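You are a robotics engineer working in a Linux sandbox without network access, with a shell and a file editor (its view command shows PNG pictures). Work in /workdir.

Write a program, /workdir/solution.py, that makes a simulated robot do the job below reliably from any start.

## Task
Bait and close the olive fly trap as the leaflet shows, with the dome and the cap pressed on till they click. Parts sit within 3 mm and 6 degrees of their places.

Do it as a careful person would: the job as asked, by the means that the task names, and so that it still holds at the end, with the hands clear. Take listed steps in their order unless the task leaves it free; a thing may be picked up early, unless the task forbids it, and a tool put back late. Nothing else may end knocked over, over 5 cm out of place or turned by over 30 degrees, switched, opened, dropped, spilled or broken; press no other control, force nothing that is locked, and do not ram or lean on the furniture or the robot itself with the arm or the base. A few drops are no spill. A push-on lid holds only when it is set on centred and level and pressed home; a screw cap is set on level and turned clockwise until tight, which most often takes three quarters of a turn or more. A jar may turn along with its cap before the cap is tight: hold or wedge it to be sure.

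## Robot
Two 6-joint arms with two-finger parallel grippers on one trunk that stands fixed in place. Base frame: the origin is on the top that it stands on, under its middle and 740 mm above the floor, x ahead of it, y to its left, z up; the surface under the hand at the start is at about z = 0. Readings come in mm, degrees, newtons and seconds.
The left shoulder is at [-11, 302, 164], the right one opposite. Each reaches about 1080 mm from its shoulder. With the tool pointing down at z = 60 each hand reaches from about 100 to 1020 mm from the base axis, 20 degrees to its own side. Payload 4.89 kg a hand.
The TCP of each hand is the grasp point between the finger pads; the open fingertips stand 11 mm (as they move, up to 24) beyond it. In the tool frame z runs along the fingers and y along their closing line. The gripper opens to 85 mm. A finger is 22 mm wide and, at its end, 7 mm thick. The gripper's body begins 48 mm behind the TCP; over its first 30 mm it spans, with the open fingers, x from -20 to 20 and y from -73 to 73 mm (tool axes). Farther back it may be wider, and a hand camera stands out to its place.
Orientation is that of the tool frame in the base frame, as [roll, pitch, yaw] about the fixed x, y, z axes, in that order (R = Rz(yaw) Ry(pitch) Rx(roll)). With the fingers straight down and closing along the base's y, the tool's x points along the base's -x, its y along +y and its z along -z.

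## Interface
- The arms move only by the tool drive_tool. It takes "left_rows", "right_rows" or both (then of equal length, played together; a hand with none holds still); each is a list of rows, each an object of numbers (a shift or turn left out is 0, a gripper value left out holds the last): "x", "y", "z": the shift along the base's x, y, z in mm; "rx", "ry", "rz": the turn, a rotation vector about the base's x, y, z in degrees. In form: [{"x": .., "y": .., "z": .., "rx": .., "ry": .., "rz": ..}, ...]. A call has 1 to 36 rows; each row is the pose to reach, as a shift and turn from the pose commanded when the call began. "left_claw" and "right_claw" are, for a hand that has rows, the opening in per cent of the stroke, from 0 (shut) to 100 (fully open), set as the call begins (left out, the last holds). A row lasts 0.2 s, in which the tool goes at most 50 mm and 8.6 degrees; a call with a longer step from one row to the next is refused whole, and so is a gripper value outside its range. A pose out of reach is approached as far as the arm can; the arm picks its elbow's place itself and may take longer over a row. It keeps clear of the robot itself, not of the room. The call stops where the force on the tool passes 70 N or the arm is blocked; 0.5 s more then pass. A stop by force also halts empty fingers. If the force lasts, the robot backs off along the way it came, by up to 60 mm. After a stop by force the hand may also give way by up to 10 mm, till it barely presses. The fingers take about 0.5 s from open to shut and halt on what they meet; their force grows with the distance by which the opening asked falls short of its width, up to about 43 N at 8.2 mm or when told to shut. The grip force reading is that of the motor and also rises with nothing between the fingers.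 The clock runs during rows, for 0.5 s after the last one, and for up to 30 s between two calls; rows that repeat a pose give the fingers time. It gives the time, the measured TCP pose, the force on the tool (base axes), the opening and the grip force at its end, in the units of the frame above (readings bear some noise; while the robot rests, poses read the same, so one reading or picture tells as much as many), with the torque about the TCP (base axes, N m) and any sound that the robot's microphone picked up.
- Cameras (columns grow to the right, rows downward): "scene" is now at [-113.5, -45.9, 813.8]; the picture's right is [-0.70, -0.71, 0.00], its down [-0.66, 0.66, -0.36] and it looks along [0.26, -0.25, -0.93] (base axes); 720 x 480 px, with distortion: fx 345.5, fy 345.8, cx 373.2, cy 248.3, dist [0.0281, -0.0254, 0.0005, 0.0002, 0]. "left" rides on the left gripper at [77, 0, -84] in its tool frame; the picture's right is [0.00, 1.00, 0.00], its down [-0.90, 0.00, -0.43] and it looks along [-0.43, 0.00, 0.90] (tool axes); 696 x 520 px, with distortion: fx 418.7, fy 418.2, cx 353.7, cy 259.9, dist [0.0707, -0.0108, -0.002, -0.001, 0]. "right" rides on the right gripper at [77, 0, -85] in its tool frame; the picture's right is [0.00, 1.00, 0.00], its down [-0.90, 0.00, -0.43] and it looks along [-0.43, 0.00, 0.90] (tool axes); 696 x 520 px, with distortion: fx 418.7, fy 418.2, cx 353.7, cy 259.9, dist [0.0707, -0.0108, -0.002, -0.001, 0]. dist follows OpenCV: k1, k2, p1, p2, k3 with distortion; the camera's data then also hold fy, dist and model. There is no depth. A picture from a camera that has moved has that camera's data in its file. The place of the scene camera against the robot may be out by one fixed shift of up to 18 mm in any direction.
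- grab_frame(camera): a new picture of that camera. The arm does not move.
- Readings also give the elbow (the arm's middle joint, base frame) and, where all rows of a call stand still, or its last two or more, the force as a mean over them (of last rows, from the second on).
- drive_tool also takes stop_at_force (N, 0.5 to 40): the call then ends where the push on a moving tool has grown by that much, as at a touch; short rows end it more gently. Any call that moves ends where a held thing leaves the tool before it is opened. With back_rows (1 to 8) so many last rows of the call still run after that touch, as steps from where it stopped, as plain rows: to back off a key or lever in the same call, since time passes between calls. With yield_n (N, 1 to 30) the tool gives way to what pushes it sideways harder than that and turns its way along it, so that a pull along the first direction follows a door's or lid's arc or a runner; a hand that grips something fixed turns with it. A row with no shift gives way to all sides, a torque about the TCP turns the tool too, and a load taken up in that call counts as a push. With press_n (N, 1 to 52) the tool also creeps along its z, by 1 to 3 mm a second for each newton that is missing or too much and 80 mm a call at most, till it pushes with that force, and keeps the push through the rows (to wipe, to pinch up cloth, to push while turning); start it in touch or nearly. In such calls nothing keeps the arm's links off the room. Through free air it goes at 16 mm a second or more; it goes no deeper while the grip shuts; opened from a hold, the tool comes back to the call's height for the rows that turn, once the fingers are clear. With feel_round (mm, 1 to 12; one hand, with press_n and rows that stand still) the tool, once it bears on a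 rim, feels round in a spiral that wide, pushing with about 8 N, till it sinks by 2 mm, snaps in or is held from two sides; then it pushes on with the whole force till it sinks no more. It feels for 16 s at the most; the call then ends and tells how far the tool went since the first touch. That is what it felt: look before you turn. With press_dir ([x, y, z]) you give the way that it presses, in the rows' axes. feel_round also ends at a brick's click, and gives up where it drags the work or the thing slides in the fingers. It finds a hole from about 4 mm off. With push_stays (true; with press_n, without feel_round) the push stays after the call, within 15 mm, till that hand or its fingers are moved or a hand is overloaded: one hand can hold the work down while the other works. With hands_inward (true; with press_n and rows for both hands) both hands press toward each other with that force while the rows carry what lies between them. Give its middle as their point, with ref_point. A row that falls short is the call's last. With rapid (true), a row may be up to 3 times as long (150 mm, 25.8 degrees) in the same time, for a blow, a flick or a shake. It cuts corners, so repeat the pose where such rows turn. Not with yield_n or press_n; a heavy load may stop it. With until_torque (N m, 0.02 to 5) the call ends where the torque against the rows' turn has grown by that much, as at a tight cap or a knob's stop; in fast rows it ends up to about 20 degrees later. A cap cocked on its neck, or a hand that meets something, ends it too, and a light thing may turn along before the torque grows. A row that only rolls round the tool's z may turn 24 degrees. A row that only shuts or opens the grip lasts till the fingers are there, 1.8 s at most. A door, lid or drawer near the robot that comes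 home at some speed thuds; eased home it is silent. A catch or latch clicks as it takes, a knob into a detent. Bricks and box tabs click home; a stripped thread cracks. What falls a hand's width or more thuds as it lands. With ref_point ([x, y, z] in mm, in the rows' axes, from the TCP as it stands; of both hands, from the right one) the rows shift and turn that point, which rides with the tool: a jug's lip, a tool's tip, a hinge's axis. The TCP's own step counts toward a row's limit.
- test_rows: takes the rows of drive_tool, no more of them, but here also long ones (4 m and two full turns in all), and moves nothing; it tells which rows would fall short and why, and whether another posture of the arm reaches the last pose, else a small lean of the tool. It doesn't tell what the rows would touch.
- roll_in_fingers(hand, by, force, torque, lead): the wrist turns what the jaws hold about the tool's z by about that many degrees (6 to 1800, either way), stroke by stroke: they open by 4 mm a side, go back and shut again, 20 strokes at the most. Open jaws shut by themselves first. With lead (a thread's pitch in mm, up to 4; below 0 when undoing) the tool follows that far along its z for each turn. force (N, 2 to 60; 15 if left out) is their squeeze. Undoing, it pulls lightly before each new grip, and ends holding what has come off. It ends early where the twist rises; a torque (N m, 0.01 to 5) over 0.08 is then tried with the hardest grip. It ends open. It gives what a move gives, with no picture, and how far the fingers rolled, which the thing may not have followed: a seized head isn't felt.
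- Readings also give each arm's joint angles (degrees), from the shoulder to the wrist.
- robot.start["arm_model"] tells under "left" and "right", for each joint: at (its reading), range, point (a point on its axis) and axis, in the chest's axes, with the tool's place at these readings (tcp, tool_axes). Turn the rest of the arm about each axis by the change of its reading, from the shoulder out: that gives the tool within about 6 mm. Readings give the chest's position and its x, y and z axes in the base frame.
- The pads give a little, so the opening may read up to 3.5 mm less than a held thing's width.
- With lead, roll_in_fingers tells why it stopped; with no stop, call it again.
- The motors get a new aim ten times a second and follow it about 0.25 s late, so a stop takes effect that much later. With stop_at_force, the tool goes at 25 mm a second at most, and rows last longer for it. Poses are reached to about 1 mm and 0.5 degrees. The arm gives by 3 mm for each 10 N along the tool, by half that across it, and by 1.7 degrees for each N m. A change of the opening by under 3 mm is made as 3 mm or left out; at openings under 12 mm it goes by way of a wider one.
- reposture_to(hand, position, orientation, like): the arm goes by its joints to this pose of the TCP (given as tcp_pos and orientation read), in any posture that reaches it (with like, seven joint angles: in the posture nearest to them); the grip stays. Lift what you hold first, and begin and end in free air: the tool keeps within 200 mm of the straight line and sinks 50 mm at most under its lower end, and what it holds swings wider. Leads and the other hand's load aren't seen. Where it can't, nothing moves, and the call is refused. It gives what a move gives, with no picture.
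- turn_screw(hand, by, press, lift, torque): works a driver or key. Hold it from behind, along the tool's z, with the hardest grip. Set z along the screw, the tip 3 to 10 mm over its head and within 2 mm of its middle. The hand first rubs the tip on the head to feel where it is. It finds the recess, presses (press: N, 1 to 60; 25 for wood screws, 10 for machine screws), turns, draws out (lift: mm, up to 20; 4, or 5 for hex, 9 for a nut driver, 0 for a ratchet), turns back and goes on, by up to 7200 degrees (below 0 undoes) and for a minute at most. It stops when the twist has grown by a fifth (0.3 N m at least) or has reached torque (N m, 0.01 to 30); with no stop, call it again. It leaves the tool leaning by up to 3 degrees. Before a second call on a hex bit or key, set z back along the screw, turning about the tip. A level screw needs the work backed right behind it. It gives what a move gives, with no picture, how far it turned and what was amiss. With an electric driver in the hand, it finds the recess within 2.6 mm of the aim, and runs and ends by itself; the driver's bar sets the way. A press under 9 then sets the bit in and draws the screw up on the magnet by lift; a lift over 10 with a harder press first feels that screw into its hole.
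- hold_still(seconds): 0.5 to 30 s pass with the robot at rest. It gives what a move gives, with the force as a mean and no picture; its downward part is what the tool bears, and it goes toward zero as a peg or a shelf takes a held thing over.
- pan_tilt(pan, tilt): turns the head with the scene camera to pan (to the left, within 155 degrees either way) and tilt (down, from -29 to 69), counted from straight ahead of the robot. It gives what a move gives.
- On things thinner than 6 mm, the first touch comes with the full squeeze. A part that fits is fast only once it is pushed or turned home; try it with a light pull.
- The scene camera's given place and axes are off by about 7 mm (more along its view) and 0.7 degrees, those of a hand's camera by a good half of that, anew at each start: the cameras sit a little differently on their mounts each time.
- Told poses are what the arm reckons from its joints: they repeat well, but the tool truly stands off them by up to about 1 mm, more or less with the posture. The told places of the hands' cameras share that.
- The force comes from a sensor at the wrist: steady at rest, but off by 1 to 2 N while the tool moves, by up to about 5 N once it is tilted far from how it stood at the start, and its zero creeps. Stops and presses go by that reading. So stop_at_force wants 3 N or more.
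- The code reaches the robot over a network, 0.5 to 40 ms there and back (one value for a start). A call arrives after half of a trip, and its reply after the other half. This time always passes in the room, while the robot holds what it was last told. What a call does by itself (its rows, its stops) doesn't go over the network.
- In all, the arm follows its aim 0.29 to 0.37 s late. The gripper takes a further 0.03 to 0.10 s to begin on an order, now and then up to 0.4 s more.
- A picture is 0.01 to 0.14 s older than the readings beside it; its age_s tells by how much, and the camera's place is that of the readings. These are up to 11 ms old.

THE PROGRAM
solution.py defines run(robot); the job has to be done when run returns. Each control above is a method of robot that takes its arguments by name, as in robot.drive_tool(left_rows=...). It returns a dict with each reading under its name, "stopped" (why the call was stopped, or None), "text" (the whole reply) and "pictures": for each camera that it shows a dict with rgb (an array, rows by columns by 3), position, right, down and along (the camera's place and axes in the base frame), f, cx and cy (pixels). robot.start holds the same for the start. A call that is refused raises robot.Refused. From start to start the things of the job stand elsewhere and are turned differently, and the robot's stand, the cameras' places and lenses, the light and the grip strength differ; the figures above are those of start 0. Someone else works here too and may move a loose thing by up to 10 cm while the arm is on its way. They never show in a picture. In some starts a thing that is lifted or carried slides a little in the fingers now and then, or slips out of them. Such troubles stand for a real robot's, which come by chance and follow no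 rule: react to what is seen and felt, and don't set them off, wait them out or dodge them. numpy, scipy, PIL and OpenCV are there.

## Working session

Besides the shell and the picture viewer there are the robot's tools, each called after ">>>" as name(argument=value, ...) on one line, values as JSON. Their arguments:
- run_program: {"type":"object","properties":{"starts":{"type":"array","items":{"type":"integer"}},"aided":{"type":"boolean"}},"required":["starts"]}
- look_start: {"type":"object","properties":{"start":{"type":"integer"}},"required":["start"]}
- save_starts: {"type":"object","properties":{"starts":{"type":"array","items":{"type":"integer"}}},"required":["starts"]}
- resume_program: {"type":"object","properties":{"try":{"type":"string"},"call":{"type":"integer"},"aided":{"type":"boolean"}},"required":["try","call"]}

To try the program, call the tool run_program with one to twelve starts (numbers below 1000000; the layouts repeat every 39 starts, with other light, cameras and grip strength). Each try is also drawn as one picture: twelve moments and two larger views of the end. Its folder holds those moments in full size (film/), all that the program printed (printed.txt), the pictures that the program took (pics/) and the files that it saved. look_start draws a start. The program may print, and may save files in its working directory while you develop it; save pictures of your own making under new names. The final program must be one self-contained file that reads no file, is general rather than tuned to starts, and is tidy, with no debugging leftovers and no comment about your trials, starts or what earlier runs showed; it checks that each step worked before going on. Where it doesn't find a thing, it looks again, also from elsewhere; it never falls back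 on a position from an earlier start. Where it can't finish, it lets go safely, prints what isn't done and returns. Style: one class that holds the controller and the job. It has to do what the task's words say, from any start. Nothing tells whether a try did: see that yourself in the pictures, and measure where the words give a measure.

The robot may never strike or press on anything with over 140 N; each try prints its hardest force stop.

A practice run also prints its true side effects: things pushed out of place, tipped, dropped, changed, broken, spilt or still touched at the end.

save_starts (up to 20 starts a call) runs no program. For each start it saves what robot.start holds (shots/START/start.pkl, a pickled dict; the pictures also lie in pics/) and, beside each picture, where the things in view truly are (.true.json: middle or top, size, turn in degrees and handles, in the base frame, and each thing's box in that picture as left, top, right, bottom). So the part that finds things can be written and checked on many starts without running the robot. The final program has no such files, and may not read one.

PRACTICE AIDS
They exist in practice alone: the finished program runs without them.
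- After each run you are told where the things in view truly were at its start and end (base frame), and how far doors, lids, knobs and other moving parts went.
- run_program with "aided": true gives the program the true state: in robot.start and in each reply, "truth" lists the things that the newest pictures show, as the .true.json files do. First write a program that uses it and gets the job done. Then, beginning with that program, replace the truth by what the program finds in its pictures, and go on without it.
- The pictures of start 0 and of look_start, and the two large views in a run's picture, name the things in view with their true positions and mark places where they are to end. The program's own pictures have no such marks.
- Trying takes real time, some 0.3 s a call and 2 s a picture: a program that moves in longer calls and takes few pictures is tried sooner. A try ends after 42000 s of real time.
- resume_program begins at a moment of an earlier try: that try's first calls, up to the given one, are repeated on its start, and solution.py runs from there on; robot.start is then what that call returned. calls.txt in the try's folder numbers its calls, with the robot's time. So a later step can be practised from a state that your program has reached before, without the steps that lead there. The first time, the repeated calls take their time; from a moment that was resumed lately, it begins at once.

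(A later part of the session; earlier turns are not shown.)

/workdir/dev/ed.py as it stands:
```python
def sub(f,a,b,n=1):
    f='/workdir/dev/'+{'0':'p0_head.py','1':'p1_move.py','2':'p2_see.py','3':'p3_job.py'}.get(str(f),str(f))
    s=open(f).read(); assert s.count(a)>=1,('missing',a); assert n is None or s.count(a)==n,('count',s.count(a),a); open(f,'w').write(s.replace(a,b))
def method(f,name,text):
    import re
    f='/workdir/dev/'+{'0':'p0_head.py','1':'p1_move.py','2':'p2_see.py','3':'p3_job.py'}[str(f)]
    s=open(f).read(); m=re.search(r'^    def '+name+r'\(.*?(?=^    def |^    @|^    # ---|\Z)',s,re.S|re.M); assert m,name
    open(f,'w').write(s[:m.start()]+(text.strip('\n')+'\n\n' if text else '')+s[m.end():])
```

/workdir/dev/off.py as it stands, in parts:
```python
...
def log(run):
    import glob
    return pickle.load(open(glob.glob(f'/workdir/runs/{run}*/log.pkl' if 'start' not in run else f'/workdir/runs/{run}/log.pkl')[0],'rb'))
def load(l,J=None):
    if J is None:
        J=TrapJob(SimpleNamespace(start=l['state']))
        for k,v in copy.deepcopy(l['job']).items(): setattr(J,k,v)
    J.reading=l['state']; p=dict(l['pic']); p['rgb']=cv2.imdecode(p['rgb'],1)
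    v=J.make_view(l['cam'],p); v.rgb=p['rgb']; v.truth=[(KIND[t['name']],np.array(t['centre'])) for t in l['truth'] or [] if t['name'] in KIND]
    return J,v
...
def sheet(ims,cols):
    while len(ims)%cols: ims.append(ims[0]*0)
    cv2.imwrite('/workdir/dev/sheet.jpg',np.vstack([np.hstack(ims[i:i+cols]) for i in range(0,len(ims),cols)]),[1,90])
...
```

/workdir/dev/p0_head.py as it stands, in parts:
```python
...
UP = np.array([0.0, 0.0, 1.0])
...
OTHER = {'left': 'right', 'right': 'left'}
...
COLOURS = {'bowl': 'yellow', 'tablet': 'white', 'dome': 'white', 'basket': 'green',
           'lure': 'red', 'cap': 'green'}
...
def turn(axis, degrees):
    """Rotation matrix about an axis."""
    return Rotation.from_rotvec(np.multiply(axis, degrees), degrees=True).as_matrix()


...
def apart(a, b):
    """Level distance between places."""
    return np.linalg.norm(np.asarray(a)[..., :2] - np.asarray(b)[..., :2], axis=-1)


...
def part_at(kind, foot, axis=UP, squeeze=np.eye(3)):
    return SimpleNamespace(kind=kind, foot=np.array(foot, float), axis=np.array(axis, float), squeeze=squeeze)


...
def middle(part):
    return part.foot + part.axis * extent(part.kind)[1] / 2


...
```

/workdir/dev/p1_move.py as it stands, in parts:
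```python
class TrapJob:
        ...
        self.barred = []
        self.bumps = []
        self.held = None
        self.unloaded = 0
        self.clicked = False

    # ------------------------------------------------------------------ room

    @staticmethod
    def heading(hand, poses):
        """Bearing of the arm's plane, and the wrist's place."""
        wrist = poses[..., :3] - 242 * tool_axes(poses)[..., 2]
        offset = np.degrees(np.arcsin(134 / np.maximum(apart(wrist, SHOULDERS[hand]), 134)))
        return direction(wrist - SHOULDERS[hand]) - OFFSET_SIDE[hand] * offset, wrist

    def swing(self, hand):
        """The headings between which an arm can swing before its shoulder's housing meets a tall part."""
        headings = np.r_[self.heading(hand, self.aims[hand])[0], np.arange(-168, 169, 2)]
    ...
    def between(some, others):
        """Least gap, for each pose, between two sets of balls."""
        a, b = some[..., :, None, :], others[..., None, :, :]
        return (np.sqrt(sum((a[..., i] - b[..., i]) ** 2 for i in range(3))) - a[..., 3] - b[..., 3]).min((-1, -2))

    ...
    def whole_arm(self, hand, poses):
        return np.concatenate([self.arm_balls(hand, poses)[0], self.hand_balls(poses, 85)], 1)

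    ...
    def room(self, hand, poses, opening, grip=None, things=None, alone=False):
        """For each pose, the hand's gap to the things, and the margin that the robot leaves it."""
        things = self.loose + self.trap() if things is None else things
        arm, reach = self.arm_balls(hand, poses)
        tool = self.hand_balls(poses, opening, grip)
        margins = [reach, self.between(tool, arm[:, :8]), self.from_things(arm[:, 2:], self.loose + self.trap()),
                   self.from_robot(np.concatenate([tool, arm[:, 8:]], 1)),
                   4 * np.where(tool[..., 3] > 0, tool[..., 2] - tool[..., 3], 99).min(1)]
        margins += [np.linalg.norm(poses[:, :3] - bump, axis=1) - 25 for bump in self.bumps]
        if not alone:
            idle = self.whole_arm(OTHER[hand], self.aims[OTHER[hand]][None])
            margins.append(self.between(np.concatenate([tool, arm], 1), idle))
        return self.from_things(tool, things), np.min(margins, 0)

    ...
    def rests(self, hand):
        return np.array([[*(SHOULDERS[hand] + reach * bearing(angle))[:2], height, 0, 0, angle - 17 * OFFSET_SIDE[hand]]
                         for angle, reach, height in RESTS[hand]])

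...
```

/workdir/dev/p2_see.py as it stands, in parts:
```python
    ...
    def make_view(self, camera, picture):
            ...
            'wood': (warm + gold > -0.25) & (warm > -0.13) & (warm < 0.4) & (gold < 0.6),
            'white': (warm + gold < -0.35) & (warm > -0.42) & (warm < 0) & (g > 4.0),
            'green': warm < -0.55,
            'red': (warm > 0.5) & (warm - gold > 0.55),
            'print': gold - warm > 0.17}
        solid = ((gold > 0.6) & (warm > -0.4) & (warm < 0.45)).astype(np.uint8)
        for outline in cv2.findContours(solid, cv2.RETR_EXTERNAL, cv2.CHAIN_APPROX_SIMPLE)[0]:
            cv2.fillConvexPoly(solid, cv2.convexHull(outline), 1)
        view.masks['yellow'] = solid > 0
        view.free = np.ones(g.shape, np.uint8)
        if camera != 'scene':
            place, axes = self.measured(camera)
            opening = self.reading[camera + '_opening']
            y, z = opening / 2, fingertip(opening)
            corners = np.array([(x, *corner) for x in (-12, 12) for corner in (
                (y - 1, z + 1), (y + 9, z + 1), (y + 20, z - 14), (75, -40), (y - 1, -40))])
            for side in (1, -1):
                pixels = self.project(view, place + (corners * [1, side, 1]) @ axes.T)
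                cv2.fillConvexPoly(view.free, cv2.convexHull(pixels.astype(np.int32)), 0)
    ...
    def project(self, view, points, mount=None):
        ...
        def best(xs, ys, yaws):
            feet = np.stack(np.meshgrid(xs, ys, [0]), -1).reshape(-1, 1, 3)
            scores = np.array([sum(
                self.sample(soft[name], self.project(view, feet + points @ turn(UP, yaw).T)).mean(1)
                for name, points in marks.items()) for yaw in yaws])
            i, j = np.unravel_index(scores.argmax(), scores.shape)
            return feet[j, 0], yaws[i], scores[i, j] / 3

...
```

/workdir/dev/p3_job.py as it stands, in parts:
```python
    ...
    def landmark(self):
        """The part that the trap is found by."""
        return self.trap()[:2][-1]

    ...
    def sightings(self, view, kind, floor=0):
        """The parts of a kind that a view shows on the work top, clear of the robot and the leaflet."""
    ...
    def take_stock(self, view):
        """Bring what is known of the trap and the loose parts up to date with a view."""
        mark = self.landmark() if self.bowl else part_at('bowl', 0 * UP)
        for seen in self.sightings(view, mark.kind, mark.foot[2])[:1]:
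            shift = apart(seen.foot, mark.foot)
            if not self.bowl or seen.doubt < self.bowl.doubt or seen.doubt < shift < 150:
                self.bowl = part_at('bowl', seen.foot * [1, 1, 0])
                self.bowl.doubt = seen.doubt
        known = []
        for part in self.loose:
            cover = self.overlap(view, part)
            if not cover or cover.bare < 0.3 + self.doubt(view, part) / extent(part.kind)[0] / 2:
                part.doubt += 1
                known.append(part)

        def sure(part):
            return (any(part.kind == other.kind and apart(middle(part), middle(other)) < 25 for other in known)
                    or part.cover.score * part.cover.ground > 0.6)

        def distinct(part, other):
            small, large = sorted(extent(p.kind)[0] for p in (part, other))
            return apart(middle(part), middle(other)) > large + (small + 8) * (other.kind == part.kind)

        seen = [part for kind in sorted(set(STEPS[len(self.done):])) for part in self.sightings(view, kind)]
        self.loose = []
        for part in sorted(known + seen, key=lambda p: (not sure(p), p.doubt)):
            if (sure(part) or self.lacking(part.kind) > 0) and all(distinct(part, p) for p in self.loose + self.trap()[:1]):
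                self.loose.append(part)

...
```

```bash
cd /workdir/dev; cat > e10.py <<'EOF'
from ed import *
# 1 idle arm at its best rest
sub(1,'''        """For each pose, the hand's gap to the things, and the margin that the robot leaves it."""''',
'''        """For each pose, the hand's gap to the things, and the margin that the robot leaves it.

        Alone, the hand may count on the other arm being at whichever rest suits it best.
        """''')
sub(1,"""        if not alone:
            idle = self.whole_arm(OTHER[hand], self.aims[OTHER[hand]][None])
            margins.append(self.between(np.concatenate([tool, arm], 1), idle))
""","""        idle = self.whole_arm(OTHER[hand], self.rests(OTHER[hand])[:5] if alone else self.aims[OTHER[hand]][None])
        margins.append(np.max([self.between(np.concatenate([tool, arm], 1), balls) for balls in idle], 0))
""")
# 2 masks
sub(2,"""        view.masks['yellow'] = solid > 0
""","""        view.masks['yellow'] = solid > 0
        view.masks['white'] |= (solid > 0) & (warm + gold < -0.12) & (warm > -0.42) & (g > 4.0)
""")
sub(2,'''    @staticmethod
    def edges(''','''    def blank_leaflet(self, view):
        """Let the leaflet's white count as bare ground in a view."""
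        corners = np.array([(t / 2, s, t * 0.866) for s, t in ((-210, 2), (210, 2), (210, 150), (-210, 150))])
        points = self.leaflet.foot + corners @ turn(UP, self.leaflet.yaw).T
        sides = np.linspace(points, np.roll(points, 1, 0), 12).transpose(1, 0, 2)[:, ::-1].reshape(-1, 3)
        face = cv2.fillPoly(np.zeros_like(view.free), [self.project(view, sides).astype(np.int32)], 1) > 0
        view.masks['wood'] |= face & view.masks['white']
        view.masks['white'] &= ~face

    @staticmethod
    def edges(''')
sub(3,"""        mark = self.landmark() if self.bowl else part_at('bowl', 0 * UP)
""","""        self.blank_leaflet(view)
        mark = self.landmark() if self.bowl else part_at('bowl', 0 * UP)
""")
# 3 conflicts
sub(3,"""            return apart(middle(part), middle(other)) > large + (small + 8) * (other.kind == part.kind)
""","""            return (apart(middle(part), middle(other)) > large + (small + 8) * (other.kind == part.kind)
                    or COLOURS[other.kind] not in ('yellow', COLOURS[part.kind]))
""")
EOF
python3 e10.py; cat > t.py <<'EOF'
from off import *
ims=[]
for r,idx in (('025_start29',(12,13)),('022_start19',(20,21)),('024_start30',(3,8))):
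  L=log(r)
  for i in idx:
    J,v=load(L[i]); im=np.ascontiguousarray(v.rgb[:,:,::-1]); w=v.masks['white'].copy(); J.blank_leaflet(v)
    im[w&~v.masks['white']]=(255,200,100); im[v.masks['white']]=(255,0,255)
    print(r,i,[(p.foot.round(),round(float(p.cover.score),2),round(float(p.cover.ground),2)) for p in J.sightings(v,'tablet')])
    ims.append(cv2.resize(im,(600,430)))
sheet(ims,3)
EOF
python3 t.py
```

```text
025_start29 12 [(array([302.,  35.,  10.]), 0.64, 0.98)]
025_start29 13 [(array([ 155., -139.,    0.]), 0.87, 0.91), (array([ 406., -269.,    0.]), 0.77, 1.0), (array([292.,  46.,   0.]), 0.67, 0.93)]
022_start19 20 [(array([ 399., -153.,    0.]), 0.72, 1.0), (array([ 159., -380.,    0.]), 0.72, 0.97)]
022_start19 21 [(array([ 398., -154.,    0.]), 0.96, 0.98)]
024_start30 3 [(array([ 173., -331.,    0.]), 0.84, 0.96), (array([198., -49.,   0.]), 0.78, 0.96), (array([247.,  12.,   0.]), 0.72, 1.0)]
024_start30 8 [(array([240.,  28.,   0.]), 0.82, 0.97), (array([ 165., -314.,    0.]), 0.79, 0.97), (array([190., -34.,   0.]), 0.75, 0.97)]
```

View /workdir/dev/sheet.jpg

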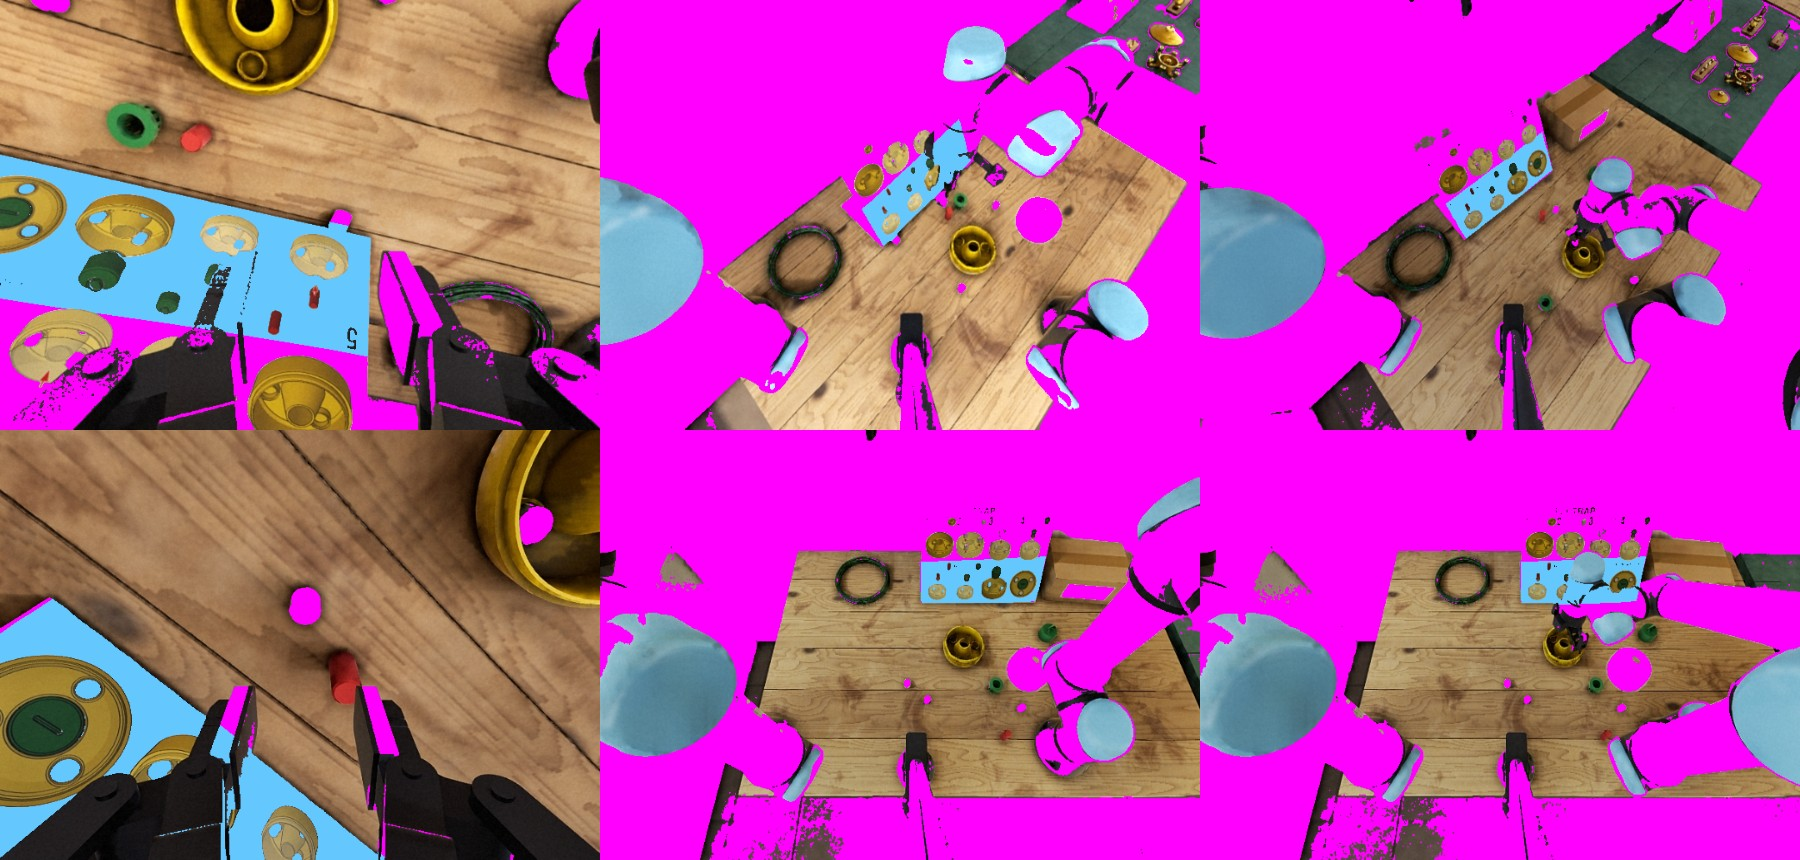

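```bash
cd /workdir/dev; wc -l p*.py; cat build.sh inj.sh ed.py; cat p0_head.py
```

```text
  225 p0_head.py
  293 p1_move.py
  314 p2_see.py
  596 p3_job.py
    2 p4_run.py
   24 plan_test.py
   25 plot.py
   14 pr.py
   11 probe.py
 1504 total
#!/bin/bash
cd /workdir/dev
if [ "$1" = final ]; then cat p0_head.py p1_move.py p2_see.py p3_job.py p4_run.py > ../solution.py; else cat p0_head.py p1_move.py p2_see.py p3_job.py dbg.py > ../solution.py; fi
python3 -m py_compile ../solution.py && wc -l ../solution.py; rm -rf ../__pycache__
#!/bin/bash
# inj.sh "[('tablet','early'),...]"
cd /workdir/dev; ./build.sh; sed -i "s/^INJECT=.*/INJECT=$1/" ../solution.py; grep ^INJECT ../solution.py
def sub(f,a,b,n=1):
    f='/workdir/dev/'+{'0':'p0_head.py','1':'p1_move.py','2':'p2_see.py','3':'p3_job.py'}.get(str(f),str(f))
    s=open(f).read(); assert s.count(a)>=1,('missing',a); assert n is None or s.count(a)==n,('count',s.count(a),a); open(f,'w').write(s.replace(a,b))
def method(f,name,text):
    import re
    f='/workdir/dev/'+{'0':'p0_head.py','1':'p1_move.py','2':'p2_see.py','3':'p3_job.py'}[str(f)]
    s=open(f).read(); m=re.search(r'^    def '+name+r'\(.*?(?=^    def |^    @|^    # ---|\Z)',s,re.S|re.M); assert m,name
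    open(f,'w').write(s[:m.start()]+(text.strip('\n')+'\n\n' if text else '')+s[m.end():])
"""Bait and close the olive fly trap.

Tablets go into the bowl's cups, the dome is snapped on, basket and lure go into its neck and
the cap is snapped on. Lengths are in mm, angles in degrees and forces in N.

Every part is a turned shape, so its pose is a foot (the middle of its underside) and an axis.
A grip is such a pose in the tool's frame. A tool pose is x, y, z, two leans and a yaw; with no
lean the fingers point straight down and the hand's camera stands on the side opposite the yaw.
"""
from contextlib import contextmanager, suppress
from functools import lru_cache
from itertools import islice, product
from types import SimpleNamespace

import cv2
import numpy as np
from scipy.optimize import least_squares
from scipy.spatial.transform import Rotation

UP = np.array([0.0, 0.0, 1.0])
RAISED = np.array([0.0, 0.0, 1.0, 0.0, 0.0, 0.0])
DOWN = np.diag([-1.0, 1.0, -1.0])
YAWS = np.arange(0, 360, 15)

# The robot: shoulders, the side to which each arm is offset, and balls that cover fixed parts.
SHOULDERS = {'left': np.array([60.0, 420.0, 164.0]), 'right': np.array([60.0, -420.0, 164.0])}
OFFSET_SIDE = {'left': -1, 'right': 1}
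HOUSING, HOUSING_RADIUS = (75, 150), 78
MAST = np.array([-60.0, 0.0, 0.0])
PLINTH_RADIUS, PLINTH_HEIGHT = 98, 75
OTHER = {'left': 'right', 'right': 'left'}
FIXED_BALLS = np.array(
    [(0, 0, 15, 64), (0, 0, 65, 45), (38, 0, 96, 28), (-65, 0, 96, 48)]
    + [((107 - z) / 8, 0, z, 32) for z in range(110, 860, 45)]
    + [(60, y, z, r) for y in (420, -420) for z, r in ((100, 70), (164, 72))], float)
# Rest poses, as bearing and distance from the shoulder, and height.
RESTS = {'left': [(-45, 430, 620), (-45, 270, 620)],
         'right': [(b, 460, 450) for b in (15, -25, -65, -105, -145)]
         + [(b, reach, 600) for b in (55, 35, 15, -25, -65, -105) for reach in (460, 270)]}

# Half sections (radius, height), running outward along the underside and back over the top.
SECTIONS = {
    'bowl': [(26.7, 0), (61, 0), (64.7, 8), (66.3, 34), (62.5, 34), (62, 42), (61.2, 42.8),
             (58.8, 43), (57.5, 4), (29, 4), (18.2, 42), (15.1, 42)],
    'cup': [(13.6, 0), (13.6, 7.8), (12, 7.8), (10.6, 6.6), (10.6, 0)],
    'tablet': [(0, 0), (9, 0), (10, 1), (10, 21), (9, 22), (0, 22)],
    'dome': [(64, 0), (66.6, 0), (66.8, 11.6), (63.5, 31), (61.2, 46.2), (48.5, 63.7), (22, 73),
             (22, 82), (26.6, 82), (26.6, 85.3), (22, 85.3), (22, 93.3), (20.4, 95.3), (16, 95),
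             (15.9, 71.3)],
    'basket': [(0, 0), (12.8, 0), (14.6, 1.5), (14.6, 30), (21, 30), (21, 38), (12.2, 38),
               (12.2, 4), (0, 4)],
    'lure': [(0, 0), (8.4, 0), (10, 1.5), (10, 42.5), (8.4, 44), (0, 44)],
    'cap': [(22, 0), (26.3, 0), (26.1, 30), (24.1, 34.7), (0, 39), (0, 30), (22, 30)],
}
CUP_RING = 44
LOOP_HEIGHT, LOOP_RADIUS, LOOP_WIRE = 46.5, 10.25, 2.6
COLOURS = {'bowl': 'yellow', 'tablet': 'white', 'dome': 'white', 'basket': 'green',
           'lure': 'red', 'cap': 'green'}
STEPS = ('tablet', 'tablet', 'tablet', 'dome', 'basket', 'lure', 'cap')
# Where a part is gripped: its width there, the height over its foot, and the depth in the fingers.
GRIPS = {'tablet': (20, 15, 5), 'dome': (44, 91, 5), 'basket': (42, 36, 5), 'lure': (20, 41, 5), 'cap': (52, 17, 5)}
LEANING_GRIPS = {'tablet': (20, 11.5, 0.5), 'dome': (53, 84.5, 5), 'basket': (42, 34, 5), 'lure': (20, 24, 0.5),
                 'cap': (52, 19, 5)}
UPENDED_GRIPS = {**LEANING_GRIPS, 'basket': (29, 14, 5)}
# The tilts at which a part can come to rest after a fall.
FALLS = {'bowl': (), 'tablet': (90,), 'lure': (90,), 'basket': (77, 180), 'cap': (90, 132), 'dome': (126, 135, 180)}
# Height of each part's foot when it is home, and of the rim that it has to pass.
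SEATS = {'bowl': (0, 0), 'tablet': (4, 12), 'dome': (34, 43), 'basket': (99, 129),
         'lure': (103, 137), 'cap': (118, 129)}
SNAPS = ('dome', 'cap')


class Setback(Exception):
    """A step did not work out."""


class NoWay(Setback):
    """The working arm cannot get to where it is needed."""


def turn(axis, degrees):
    """Rotation matrix about an axis."""
    return Rotation.from_rotvec(np.multiply(axis, degrees), degrees=True).as_matrix()


def unit(vector):
    return vector / (np.linalg.norm(vector, axis=-1, keepdims=True) + 1e-9)


def bearing(degrees):
    """Level unit vector, or one for each angle."""
    angle = np.radians(degrees)
    return np.stack([np.cos(angle), np.sin(angle), 0 * angle], -1)


def direction(vector):
    """Angle of a vector seen from above."""
    return np.degrees(np.arctan2(vector[..., 1], vector[..., 0]))


def apart(a, b):
    """Level distance between places."""
    return np.linalg.norm(np.asarray(a)[..., :2] - np.asarray(b)[..., :2], axis=-1)


def wrap(degrees):
    return (degrees + 180) % 360 - 180


def slant(axis):
    """Smallest turn, as a rotation vector, that takes the vertical to the axis."""
    return unit(np.cross(UP, axis) + [1e-7, 0, 0]) * np.degrees(np.arccos(np.clip(axis[2], -1, 1)))


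def upright_to(axis):
    return turn(slant(axis), 1)


def tool_axes(pose):
    """The tool's axes at a pose, or at each of several."""
    return turn(UP, pose[..., 5:]) @ turn(pose[..., 3:] * [1, 1, 0], 1) @ DOWN


def tool_pose(place, axes):
    tipped = slant(-axes[:, 2])
    yaw = direction(-turn(tipped, -1) @ axes[:, 0])
    return np.r_[place, (turn(UP, -yaw) @ tipped)[:2], yaw]


def fingertip(opening):
    """How far the fingertips stand beyond the TCP."""
    return np.sqrt(56.8 ** 2 - (opening / 2 - 5.5) ** 2) - 32.1


def part_at(kind, foot, axis=UP, squeeze=np.eye(3)):
    return SimpleNamespace(kind=kind, foot=np.array(foot, float), axis=np.array(axis, float), squeeze=squeeze)


def extent(kind):
    """Radius and height."""
    return np.max(SECTIONS[kind], axis=0)


def middle(part):
    return part.foot + part.axis * extent(part.kind)[1] / 2


def tilt_of(part):
    return np.linalg.norm(slant(part.axis))


def resting(kind, place, tilt=0, azimuth=0):
    """A part that is tipped toward a bearing and rests with its middle over a place."""
    axis = turn(bearing(azimuth + 90), tilt) @ UP
    lowest = np.min(SECTIONS[kind] @ np.array([-np.hypot(*axis[:2]), axis[2]]))
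    return part_at(kind, place - axis * [1, 1, 0] * extent(kind)[1] / 2 - lowest * UP, axis)


def ways_to_rest(kind, place):
    return [resting(kind, place, tilt, azimuth) for tilt in (0,) + FALLS[kind]
            for azimuth in range(0, 360, 30 if tilt % 180 else 360)]


def surface(part, step):
    """Points round each corner of a part's section, some degrees apart."""
    rings = [r * bearing(np.arange(0, 360, step)) + z * UP for r, z in SECTIONS[part.kind]]
    return part.foot + np.concatenate(rings) @ upright_to(part.axis).T


@lru_cache(None)
def distance_map(kind):
    """Distance from a part's hull, by height (from 100 under its foot) and radius."""
    section = SECTIONS[kind] + [(0, 0)] + [(LOOP_RADIUS + LOOP_WIRE, 58), (0, 60)] * (kind == 'cap')
    hull = cv2.convexHull(np.int32(section + [(0, extent(kind)[1])]) + [0, 100])
    return cv2.distanceTransform(cv2.fillConvexPoly(np.ones((320, 200), np.uint8), hull, 0), cv2.DIST_L2, 5)


def distance_from(part, points):
    height = (points - part.foot) @ part.axis
    radius = np.sqrt(np.maximum(((points - part.foot) ** 2).sum(-1) - height ** 2, 0))
    return distance_map(part.kind)[np.clip(height + 100.5, 0, 319).astype(int), np.clip(radius + 0.5, 0, 199).astype(int)]


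def grip_on(kind, lean=0):
    """The grip on a part, with the fingers leaning from its axis by some angle.

    Tablets sit off centre, so that the fingers clear the bowl's wall. A grip also tells the bearing
    of the cap's loop, whether it is fit for seating the part, and at what tilt to set it down if not.
    """
    width, height, depth = (UPENDED_GRIPS if abs(lean) > 100 else LEANING_GRIPS if lean else GRIPS)[kind]
    axis = (turn([0, 1, 0], lean) @ DOWN).T @ UP
    pad = np.array([-3 * (kind == 'tablet' and not lean), 0, fingertip(width) - depth])
    grip = part_at(kind, pad - axis * height, axis)
    grip.width, grip.lean, grip.loop, grip.sound, grip.tilt = width, lean, 0, not lean, 0
    return grip


def standing(grip, foot, yaws, tilt=0):
    """Tool poses, one for each yaw, at which a gripped part has its foot at a place, tipped toward the yaw."""
    poses = np.zeros((len(yaws), 6))
    poses[:, 3:5], poses[:, 5] = [0, tilt] - slant(DOWN @ grip.axis)[:2], yaws
    poses[:, :3] = foot - tool_axes(poses) @ grip.foot
    return poses


def taking(grip, part):
    """Tool poses at which a grip takes a part as it rests, with the fingers closing level."""
    tilt = tilt_of(part)
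    if tilt < 1:
        return standing(grip, part.foot, YAWS)
    yaws = YAWS if tilt > 179 else direction(part.axis)[None]
    ends = [(part.foot, yaws, tilt)]
    if part.kind in ('tablet', 'lure'):
        ends.append((2 * middle(part) - part.foot, yaws + 180, 180 - tilt))
    poses = np.concatenate([standing(grip, foot, yaws + 180 * (sign < 0), sign * tilt)
                            for foot, yaws, tilt in ends for sign in (1, -1)])
    return poses[abs(poses[:, 4]) < abs(poses[:, 4]).min() + 45]


def setting(grip, place, yaws=YAWS):
    """Tool poses at which a gripped part comes to rest at a place."""
    tilt = -np.sign(grip.lean) * grip.tilt
    return standing(grip, np.array([resting(grip.kind, place, grip.tilt, yaw + 180 * (tilt < 0)).foot for yaw in yaws]), yaws, tilt)
```

```bash
cd /workdir/dev; cat p1_move.py
```

```text
class TrapJob:
    """Finds the parts, plans the arms' ways and builds the trap, with one hand at work at a time."""

    def __init__(self, robot):
        self.robot = robot
        self.reading = robot.start
        self.aims = {hand: tool_pose(*self.measured(hand)) for hand in SHOULDERS}
        self.hand = 'right'
        self.mounts = {camera: np.zeros(6) for camera in ('left', 'right', 'scene')}
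        self.wood = dict.fromkeys(self.mounts, (0.24, 0.41))
        self.calibrated = set()
        self.overview = None
        self.leaflet = None
        self.loose = []
        self.bowl = None
        self.cups = np.array([0.0, 120.0, 240.0])
        self.filled = []
        self.done = []
        self.upset = set()
        self.barred = []
        self.bumps = []
        self.held = None
        self.unloaded = 0
        self.clicked = False

    # ------------------------------------------------------------------ room

    @staticmethod
    def heading(hand, poses):
        """Bearing of the arm's plane, and the wrist's place."""
        wrist = poses[..., :3] - 242 * tool_axes(poses)[..., 2]
        offset = np.degrees(np.arcsin(134 / np.maximum(apart(wrist, SHOULDERS[hand]), 134)))
        return direction(wrist - SHOULDERS[hand]) - OFFSET_SIDE[hand] * offset, wrist

    def swing(self, hand):
        """The headings between which an arm can swing before its shoulder's housing meets a tall part."""
        headings = np.r_[self.heading(hand, self.aims[hand])[0], np.arange(-168, 169, 2)]
        centres = SHOULDERS[hand] + OFFSET_SIDE[hand] * bearing(headings + 90)[:, None] * np.array(HOUSING)[:, None]
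        gaps = self.from_things(np.insert(centres, 3, HOUSING_RADIUS, 2), self.loose + self.trap())
        blocked = headings[gaps < min(0, gaps[0] - 1)]
        return max(blocked[blocked < headings[0]], default=-168), min(blocked[blocked > headings[0]], default=168)

    def arm_balls(self, hand, poses):
        """Balls that cover an arm at each pose, and how far the pose lies within its reach."""
        shoulder = SHOULDERS[hand]
        heading, wrist = self.heading(hand, poses)
        ahead, aside = bearing(heading), OFFSET_SIDE[hand] * bearing(heading + 90)
        knuckle = wrist - 100 * unit(np.cross(tool_axes(poses)[..., 2], bearing(heading + 90)))
        end = knuckle - 134 * aside
        length = np.linalg.norm(end - shoulder, axis=1)
        rise = (np.arctan2(end[:, 2] - shoulder[2], ((end - shoulder) * ahead).sum(1))
                + np.arccos(np.clip((425 ** 2 - 392 ** 2 + length ** 2) / (2 * 425 * length), -1, 1)))[:, None]
        elbow = shoulder + 425 * (ahead * np.cos(rise) + UP * np.sin(rise))
        balls = [(shoulder + aside * out, HOUSING_RADIUS) for out in HOUSING]
        balls += [(shoulder + 138 * aside + (elbow - shoulder) * t, 56) for t in np.linspace(0.2, 1, 6)]
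        balls += [(elbow + (end - elbow) * t, 48) for t in np.linspace(0, 0.85, 6)]
        balls += [(centre, 56) for centre in (end, knuckle, wrist)]
        low, high = self.swing(hand)
        limits = [806 - length, np.linalg.norm(end - shoulder - 20 * UP, axis=1) - 148,
                  3 * (173 - abs(wrap(poses[:, 5] - heading))), 3 * (heading - low), 3 * (high - heading)]
        limits += [apart(elbow + aside * out, MAST) - 104 for out in (0, 70, 138)]
        return np.stack([np.c_[centre, np.full(len(poses), r)] for centre, r in balls], 1), np.min(limits, 0)

    @staticmethod
    def hand_balls(poses, opening, grip=None):
        """Balls that cover a hand, its camera and what it holds at each pose."""
        y, z = opening / 2, fingertip(opening)
        finger = [(x, y + out, z - back, r) for x in (-5, 5) for out, back, r in ((4, 5, 6), (7, 20, 9))]
        finger += [(0, y + 12, z - 40, 17), (0, 35 + 0.4 * y, -62, 22)]
        balls = np.r_[finger, np.multiply(finger, [1, -1, 1, 1]),
                      [(0, 0, -88, 40), (0, 0, -140, 42), (0, 0, -190, 42), (45, 0, -120, 25), (77, 0, -100, 26)]]
        if grip:
            skin = surface(grip, 30 if grip.kind == 'dome' else 60)
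            balls = np.r_[balls, np.c_[skin, np.zeros(len(skin))]]
        centres = poses[:, None, :3] + np.einsum('nij,mj->nmi', tool_axes(poses), balls[:, :3])
        return np.concatenate([centres, np.broadcast_to(balls[:, 3:], (len(poses), len(balls), 1))], 2)

    @staticmethod
    def between(some, others):
        """Least gap, for each pose, between two sets of balls."""
        a, b = some[..., :, None, :], others[..., None, :, :]
        return (np.sqrt(sum((a[..., i] - b[..., i]) ** 2 for i in range(3))) - a[..., 3] - b[..., 3]).min((-1, -2))

    def from_robot(self, balls):
        """Least gap, for each pose, to the robot's fixed parts."""
        plinths = [np.maximum(apart(balls, shoulder) - PLINTH_RADIUS, balls[..., 2] - PLINTH_HEIGHT)
                   for shoulder in SHOULDERS.values()]
        return np.minimum(self.between(balls, FIXED_BALLS), (np.min(plinths, 0) - balls[..., 3]).min(-1))

    def whole_arm(self, hand, poses):
        return np.concatenate([self.arm_balls(hand, poses)[0], self.hand_balls(poses, 85)], 1)

    def from_things(self, balls, things):
        """Least gap, for each pose, to some parts, the leaflet and the row of things beside it."""
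        points = balls[..., :3]
        gaps = [np.full(points.shape[:-1], 200.0)] + [distance_from(thing, points) for thing in things]
        if self.leaflet:
            back, left, up = np.moveaxis((points - self.leaflet.foot) @ turn(UP, self.leaflet.yaw), -1, 0)
            gaps.append(np.max([0.5 * up - 0.866 * back, abs(left) - 215, up - 270], 0))
            row = np.max([-30 - back, left + 250, up - 115], 0)
            gaps.append(np.maximum(row, balls[..., 3] + 8 + np.maximum(row, -70) / 10))
        return (np.min(gaps, 0) - balls[..., 3]).min(-1)

    def room(self, hand, poses, opening, grip=None, things=None, alone=False):
        """For each pose, the hand's gap to the things, and the margin that the robot leaves it.

        Alone, the hand may count on the other arm being at whichever rest suits it best.
        """
        things = self.loose + self.trap() if things is None else things
        arm, reach = self.arm_balls(hand, poses)
        tool = self.hand_balls(poses, opening, grip)
        margins = [reach, self.between(tool, arm[:, :8]), self.from_things(arm[:, 2:], self.loose + self.trap()),
                   self.from_robot(np.concatenate([tool, arm[:, 8:]], 1)),
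                   4 * np.where(tool[..., 3] > 0, tool[..., 2] - tool[..., 3], 99).min(1)]
        margins += [np.linalg.norm(poses[:, :3] - bump, axis=1) - 25 for bump in self.bumps]
        idle = self.whole_arm(OTHER[hand], self.rests(OTHER[hand])[:5] if alone else self.aims[OTHER[hand]][None])
        margins.append(np.max([self.between(np.concatenate([tool, arm], 1), balls) for balls in idle], 0))
        return self.from_things(tool, things), np.min(margins, 0)

    def merit(self, hand, poses, opening, target=None, rise=80):
        """How well a hand can go straight down to each pose at a target, with the other arm away; below zero it cannot."""
        spared = [target] + self.trap() * bool(target and self.on_trap(target))
        things = [thing for thing in self.loose + self.trap() if not any(
            other and other.kind == thing.kind and apart(other.foot, thing.foot) < 1 for other in spared)]
        column = np.concatenate([poses + RAISED * rise * share for share in (0, 0.3, 0.6, 1)])
        gap, margin = (v.reshape(4, -1).min(0) for v in self.room(hand, column, opening, things=things, alone=True))
        facing = np.cos(np.radians(poses[:, 5] - self.leaflet.yaw))
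        worth = np.minimum(gap, 20) + 0.4 * np.minimum(margin, 30) + 2 * (1 + facing)
        return np.where((gap > 0) & (margin > 0), worth, np.minimum(gap, margin) - 1)

    def ranked(self, poses, opening, target=None, rise=80):
        """The poses that the working hand can go down to, the best and nearest first."""
        merit = self.merit(self.hand, poses, opening, target, rise)
        turns = abs(self.unwound(poses)[:, 5] - self.unwound(self.aims[self.hand])[5])
        return poses[[i for i in np.argsort(0.03 * turns - merit) if merit[i] > 0]]

    def over(self, place, heights):
        """Poses with the fingers straight down over a place, at the first of some heights that the hand can get to."""
        for height in heights:
            poses = self.ranked(np.array([[*place[:2], height, 0, 0, yaw] for yaw in YAWS]), 85, rise=0)
            if len(poses):
                break
        return poses

    def unwound(self, poses):
        """The poses with their yaws counted the way that the working wrist can turn."""
        poses, heading = np.array(poses, float), self.heading(self.hand, poses)[0]
        poses[..., 5] = heading + wrap(poses[..., 5] - heading)
        return poses

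    def line(self, start, goal, step=40, curved=False):
        """Poses one row apart, on a straight line or on a curve round the shoulder."""
        start, goal = self.unwound(start), self.unwound(goal)
        shoulder = SHOULDERS[self.hand]
        (near, far), (first, last) = (f(np.array([start[:3], goal[:3]]) - shoulder) for f in (
            lambda v: apart(v, 0 * v), direction))
        length = np.linalg.norm(np.r_[goal[:3] - start[:3], curved * max(near, far) * np.radians(last - first)])
        count = int(max(length / step, np.linalg.norm(goal[3:] - start[3:]) / 7.5)) + 1
        share = np.arange(1, count + 1)[:, None] / count
        poses = start + (goal - start) * share
        if curved:
            poses[:, :2] = (shoulder + (near + (far - near) * share) * bearing(first + (last - first) * share[:, 0]))[:, :2]
        return poses

    def routes(self, goal, opening=None, alone=False):
        """Yield clear ways to a goal, as poses that lead to some height, across, and on to the goal."""
        start, opening = self.aims[self.hand], max(self.read('opening'), opening or 0)
        far = apart(start, goal) > 40 or np.linalg.norm(goal[3:5] - start[3:5]) > 10
        under = -self.hand_balls(np.array([goal]) * (1 - RAISED), opening, self.held)[0, :, 2].min()
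        lowest = max(min(start[2], goal[2]), far * (under + (60 if self.held else 110)))
        heights = np.arange(lowest, max(lowest, 480) + 1, 25)
        spans = [(max(h, start[2]), max(h, goal[2])) for h in heights] + [(h, h) for h in heights]
        spans += [pair for h in heights[1:8] for pair in ((lowest, h), (h, lowest))]
        for span, curved in product(dict.fromkeys(spans), (False, True)):
            first, last = (pose + RAISED * (height - pose[2]) for pose, height in zip((start, goal), span))
            up, across, down = self.line(start, first), self.line(first, last, 15, curved), self.line(last, goal)
            gap, margin = self.room(self.hand, np.r_[[start], up, across, down], opening, self.held, alone=alone)
            if gap[len(up):-len(down)].min() > (18 if far else 4) and margin.min() > min(margin[0] - 1, 0):
                yield np.r_[up, self.line(first, last, curved=curved), down]

    # ------------------------------------------------------------------ moving

    def measured(self, hand):
        """Place and axes of a tool as last read."""
        return (np.array(self.reading[hand + '_tcp_pos'], float),
                Rotation.from_euler('xyz', self.reading[hand + '_orientation'], degrees=True).as_matrix())

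    def read(self, name):
        return self.reading[f'{self.hand}_{name}']

    def rows(self, poses):
        """Poses as shifts and turns from the working hand's present aim."""
        aim = self.unwound(self.aims[self.hand])
        turns = Rotation.from_matrix(tool_axes(poses) @ tool_axes(aim).T).as_rotvec(degrees=True)
        long_way = abs(self.unwound(poses)[:, 5] - aim[5] - turns[:, 2]) > 180
        turns[long_way] -= 360 * unit(turns[long_way])
        rows = np.c_[poses[:, :3] - aim[:3], turns].tolist()
        return {self.hand + '_rows': [dict(zip(('x', 'y', 'z', 'rx', 'ry', 'rz'), row)) for row in rows]}

    def in_reach(self, poses):
        sparse = poses[np.unique(np.linspace(0, len(poses) - 1, 30).round().astype(int))]
        return 'fall short' not in self.robot.test_rows(**self.rows(sparse))['text']

    def drive(self, poses, opening=None, loaded=False, **options):
        """Run the working hand through poses; tells whether it got to the last one."""
        if opening is not None:
            options[self.hand + '_claw'] = float(np.clip(opening / 0.85, 0, 100))
        for i in range(0, len(poses), 20):
            aim = poses[i:i + 20][-1]
            self.reading = self.robot.drive_tool(**self.rows(poses[i:i + 20]), **options)
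            self.clicked |= 'snap' in str(self.reading.get('heard'))
            pose = tool_pose(*self.measured(self.hand))
            miss = self.unwound(pose) - self.unwound(aim)
            arrived = not self.reading['stopped'] and (loaded or np.linalg.norm(miss[:3]) < 5)
            self.aims[self.hand] = aim + miss * 0.4 * (not loaded) if arrived else pose
            if self.held and (self.read('opening') < self.held.width - 9 or 'left the tool' in str(self.reading['stopped'])):
                kind, self.held = self.held.kind, None
                self.upset.add(kind)
                raise Setback(f'the {kind} slipped out of the fingers')
            if not arrived:
                return False
        return True

    def follow(self, poses, opening=None):
        """Go along poses and settle at the last; where the arm is held up, back off and keep away from there."""
        way = np.r_[[self.aims[self.hand]], poses]
        if not self.drive(np.r_[poses, [poses[-1]] * 2], opening):
            here = self.aims[self.hand]
            before = way[max(np.linalg.norm(self.unwound(way) - self.unwound(here), axis=1).argmin() - 2, 0)]
            self.bumps.append(here[:3])
            self.drive(self.line(here, before, 15))
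            raise Setback('the arm was held up on its way')

    def move(self, goal, step=40):
        self.follow(self.line(self.aims[self.hand], goal, step))

    def rise(self, height):
        self.move(self.aims[self.hand] + RAISED * height, 20)

    def set_fingers(self, opening):
        self.drive(np.array([self.aims[self.hand]] * 4), opening, loaded=True)

    def go(self, goal, opening=None, depth=0):
        """Go to a pose if there is a clear way and the hand can sink some more there; tells whether it did."""
        for way in islice(self.routes(goal, opening), 3):
            if self.in_reach(np.r_[way, self.line(goal, goal - RAISED * depth)]):
                self.follow(way, opening)
                return True
        return False

    def travel(self, goals, opening=None, depth=0):
        """Go to the first of some goals that can be got to, if need be after moving the idle arm."""
        for goal in goals[:8]:
            if self.go(goal, opening, depth):
                return goal
        for goal in goals[:4]:
            for way in islice(self.routes(goal, opening, alone=True), 1):
                self.make_room(np.r_[[goal], way[:len(way) // 2:-3]])
                if self.go(goal, opening, depth):
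                    return goal
        self.bumps = []
        raise NoWay('there is no clear way for the arm')

    def rests(self, hand):
        return np.array([[*(SHOULDERS[hand] + reach * bearing(angle))[:2], height, 0, 0, angle - 17 * OFFSET_SIDE[hand]]
                         for angle, reach, height in RESTS[hand]])

    @contextmanager
    def other_hand(self):
        """Let the idle hand be the working one for a while."""
        self.hand, held, self.held = OTHER[self.hand], self.held, None
        try:
            yield
        finally:
            self.hand, self.held = OTHER[self.hand], held

    def make_room(self, poses):
        """Rest the idle arm clear of the poses that the work needs; the working arm stands back for that if need be."""
        idle = OTHER[self.hand]
        work = self.whole_arm(self.hand, np.concatenate([poses + RAISED * h for h in (0, 80, 160)])).reshape(-1, 4)
        rests = self.rests(idle)
        far = np.linalg.norm(rests[:, :3] - self.aims[idle][:3], axis=1)
        gaps = np.minimum(self.between(self.whole_arm(idle, rests), work), 70)
        for i in np.argsort(0.01 * far - gaps):
            with self.other_hand():
                if far[i] < 5 or self.go(rests[i]):
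                    return
                hindered = any(len(way) for way in self.routes(rests[i], alone=True))
            if hindered and any(map(self.go, self.rests(self.hand))):
                with self.other_hand():
                    if self.go(rests[i]):
                        return
```

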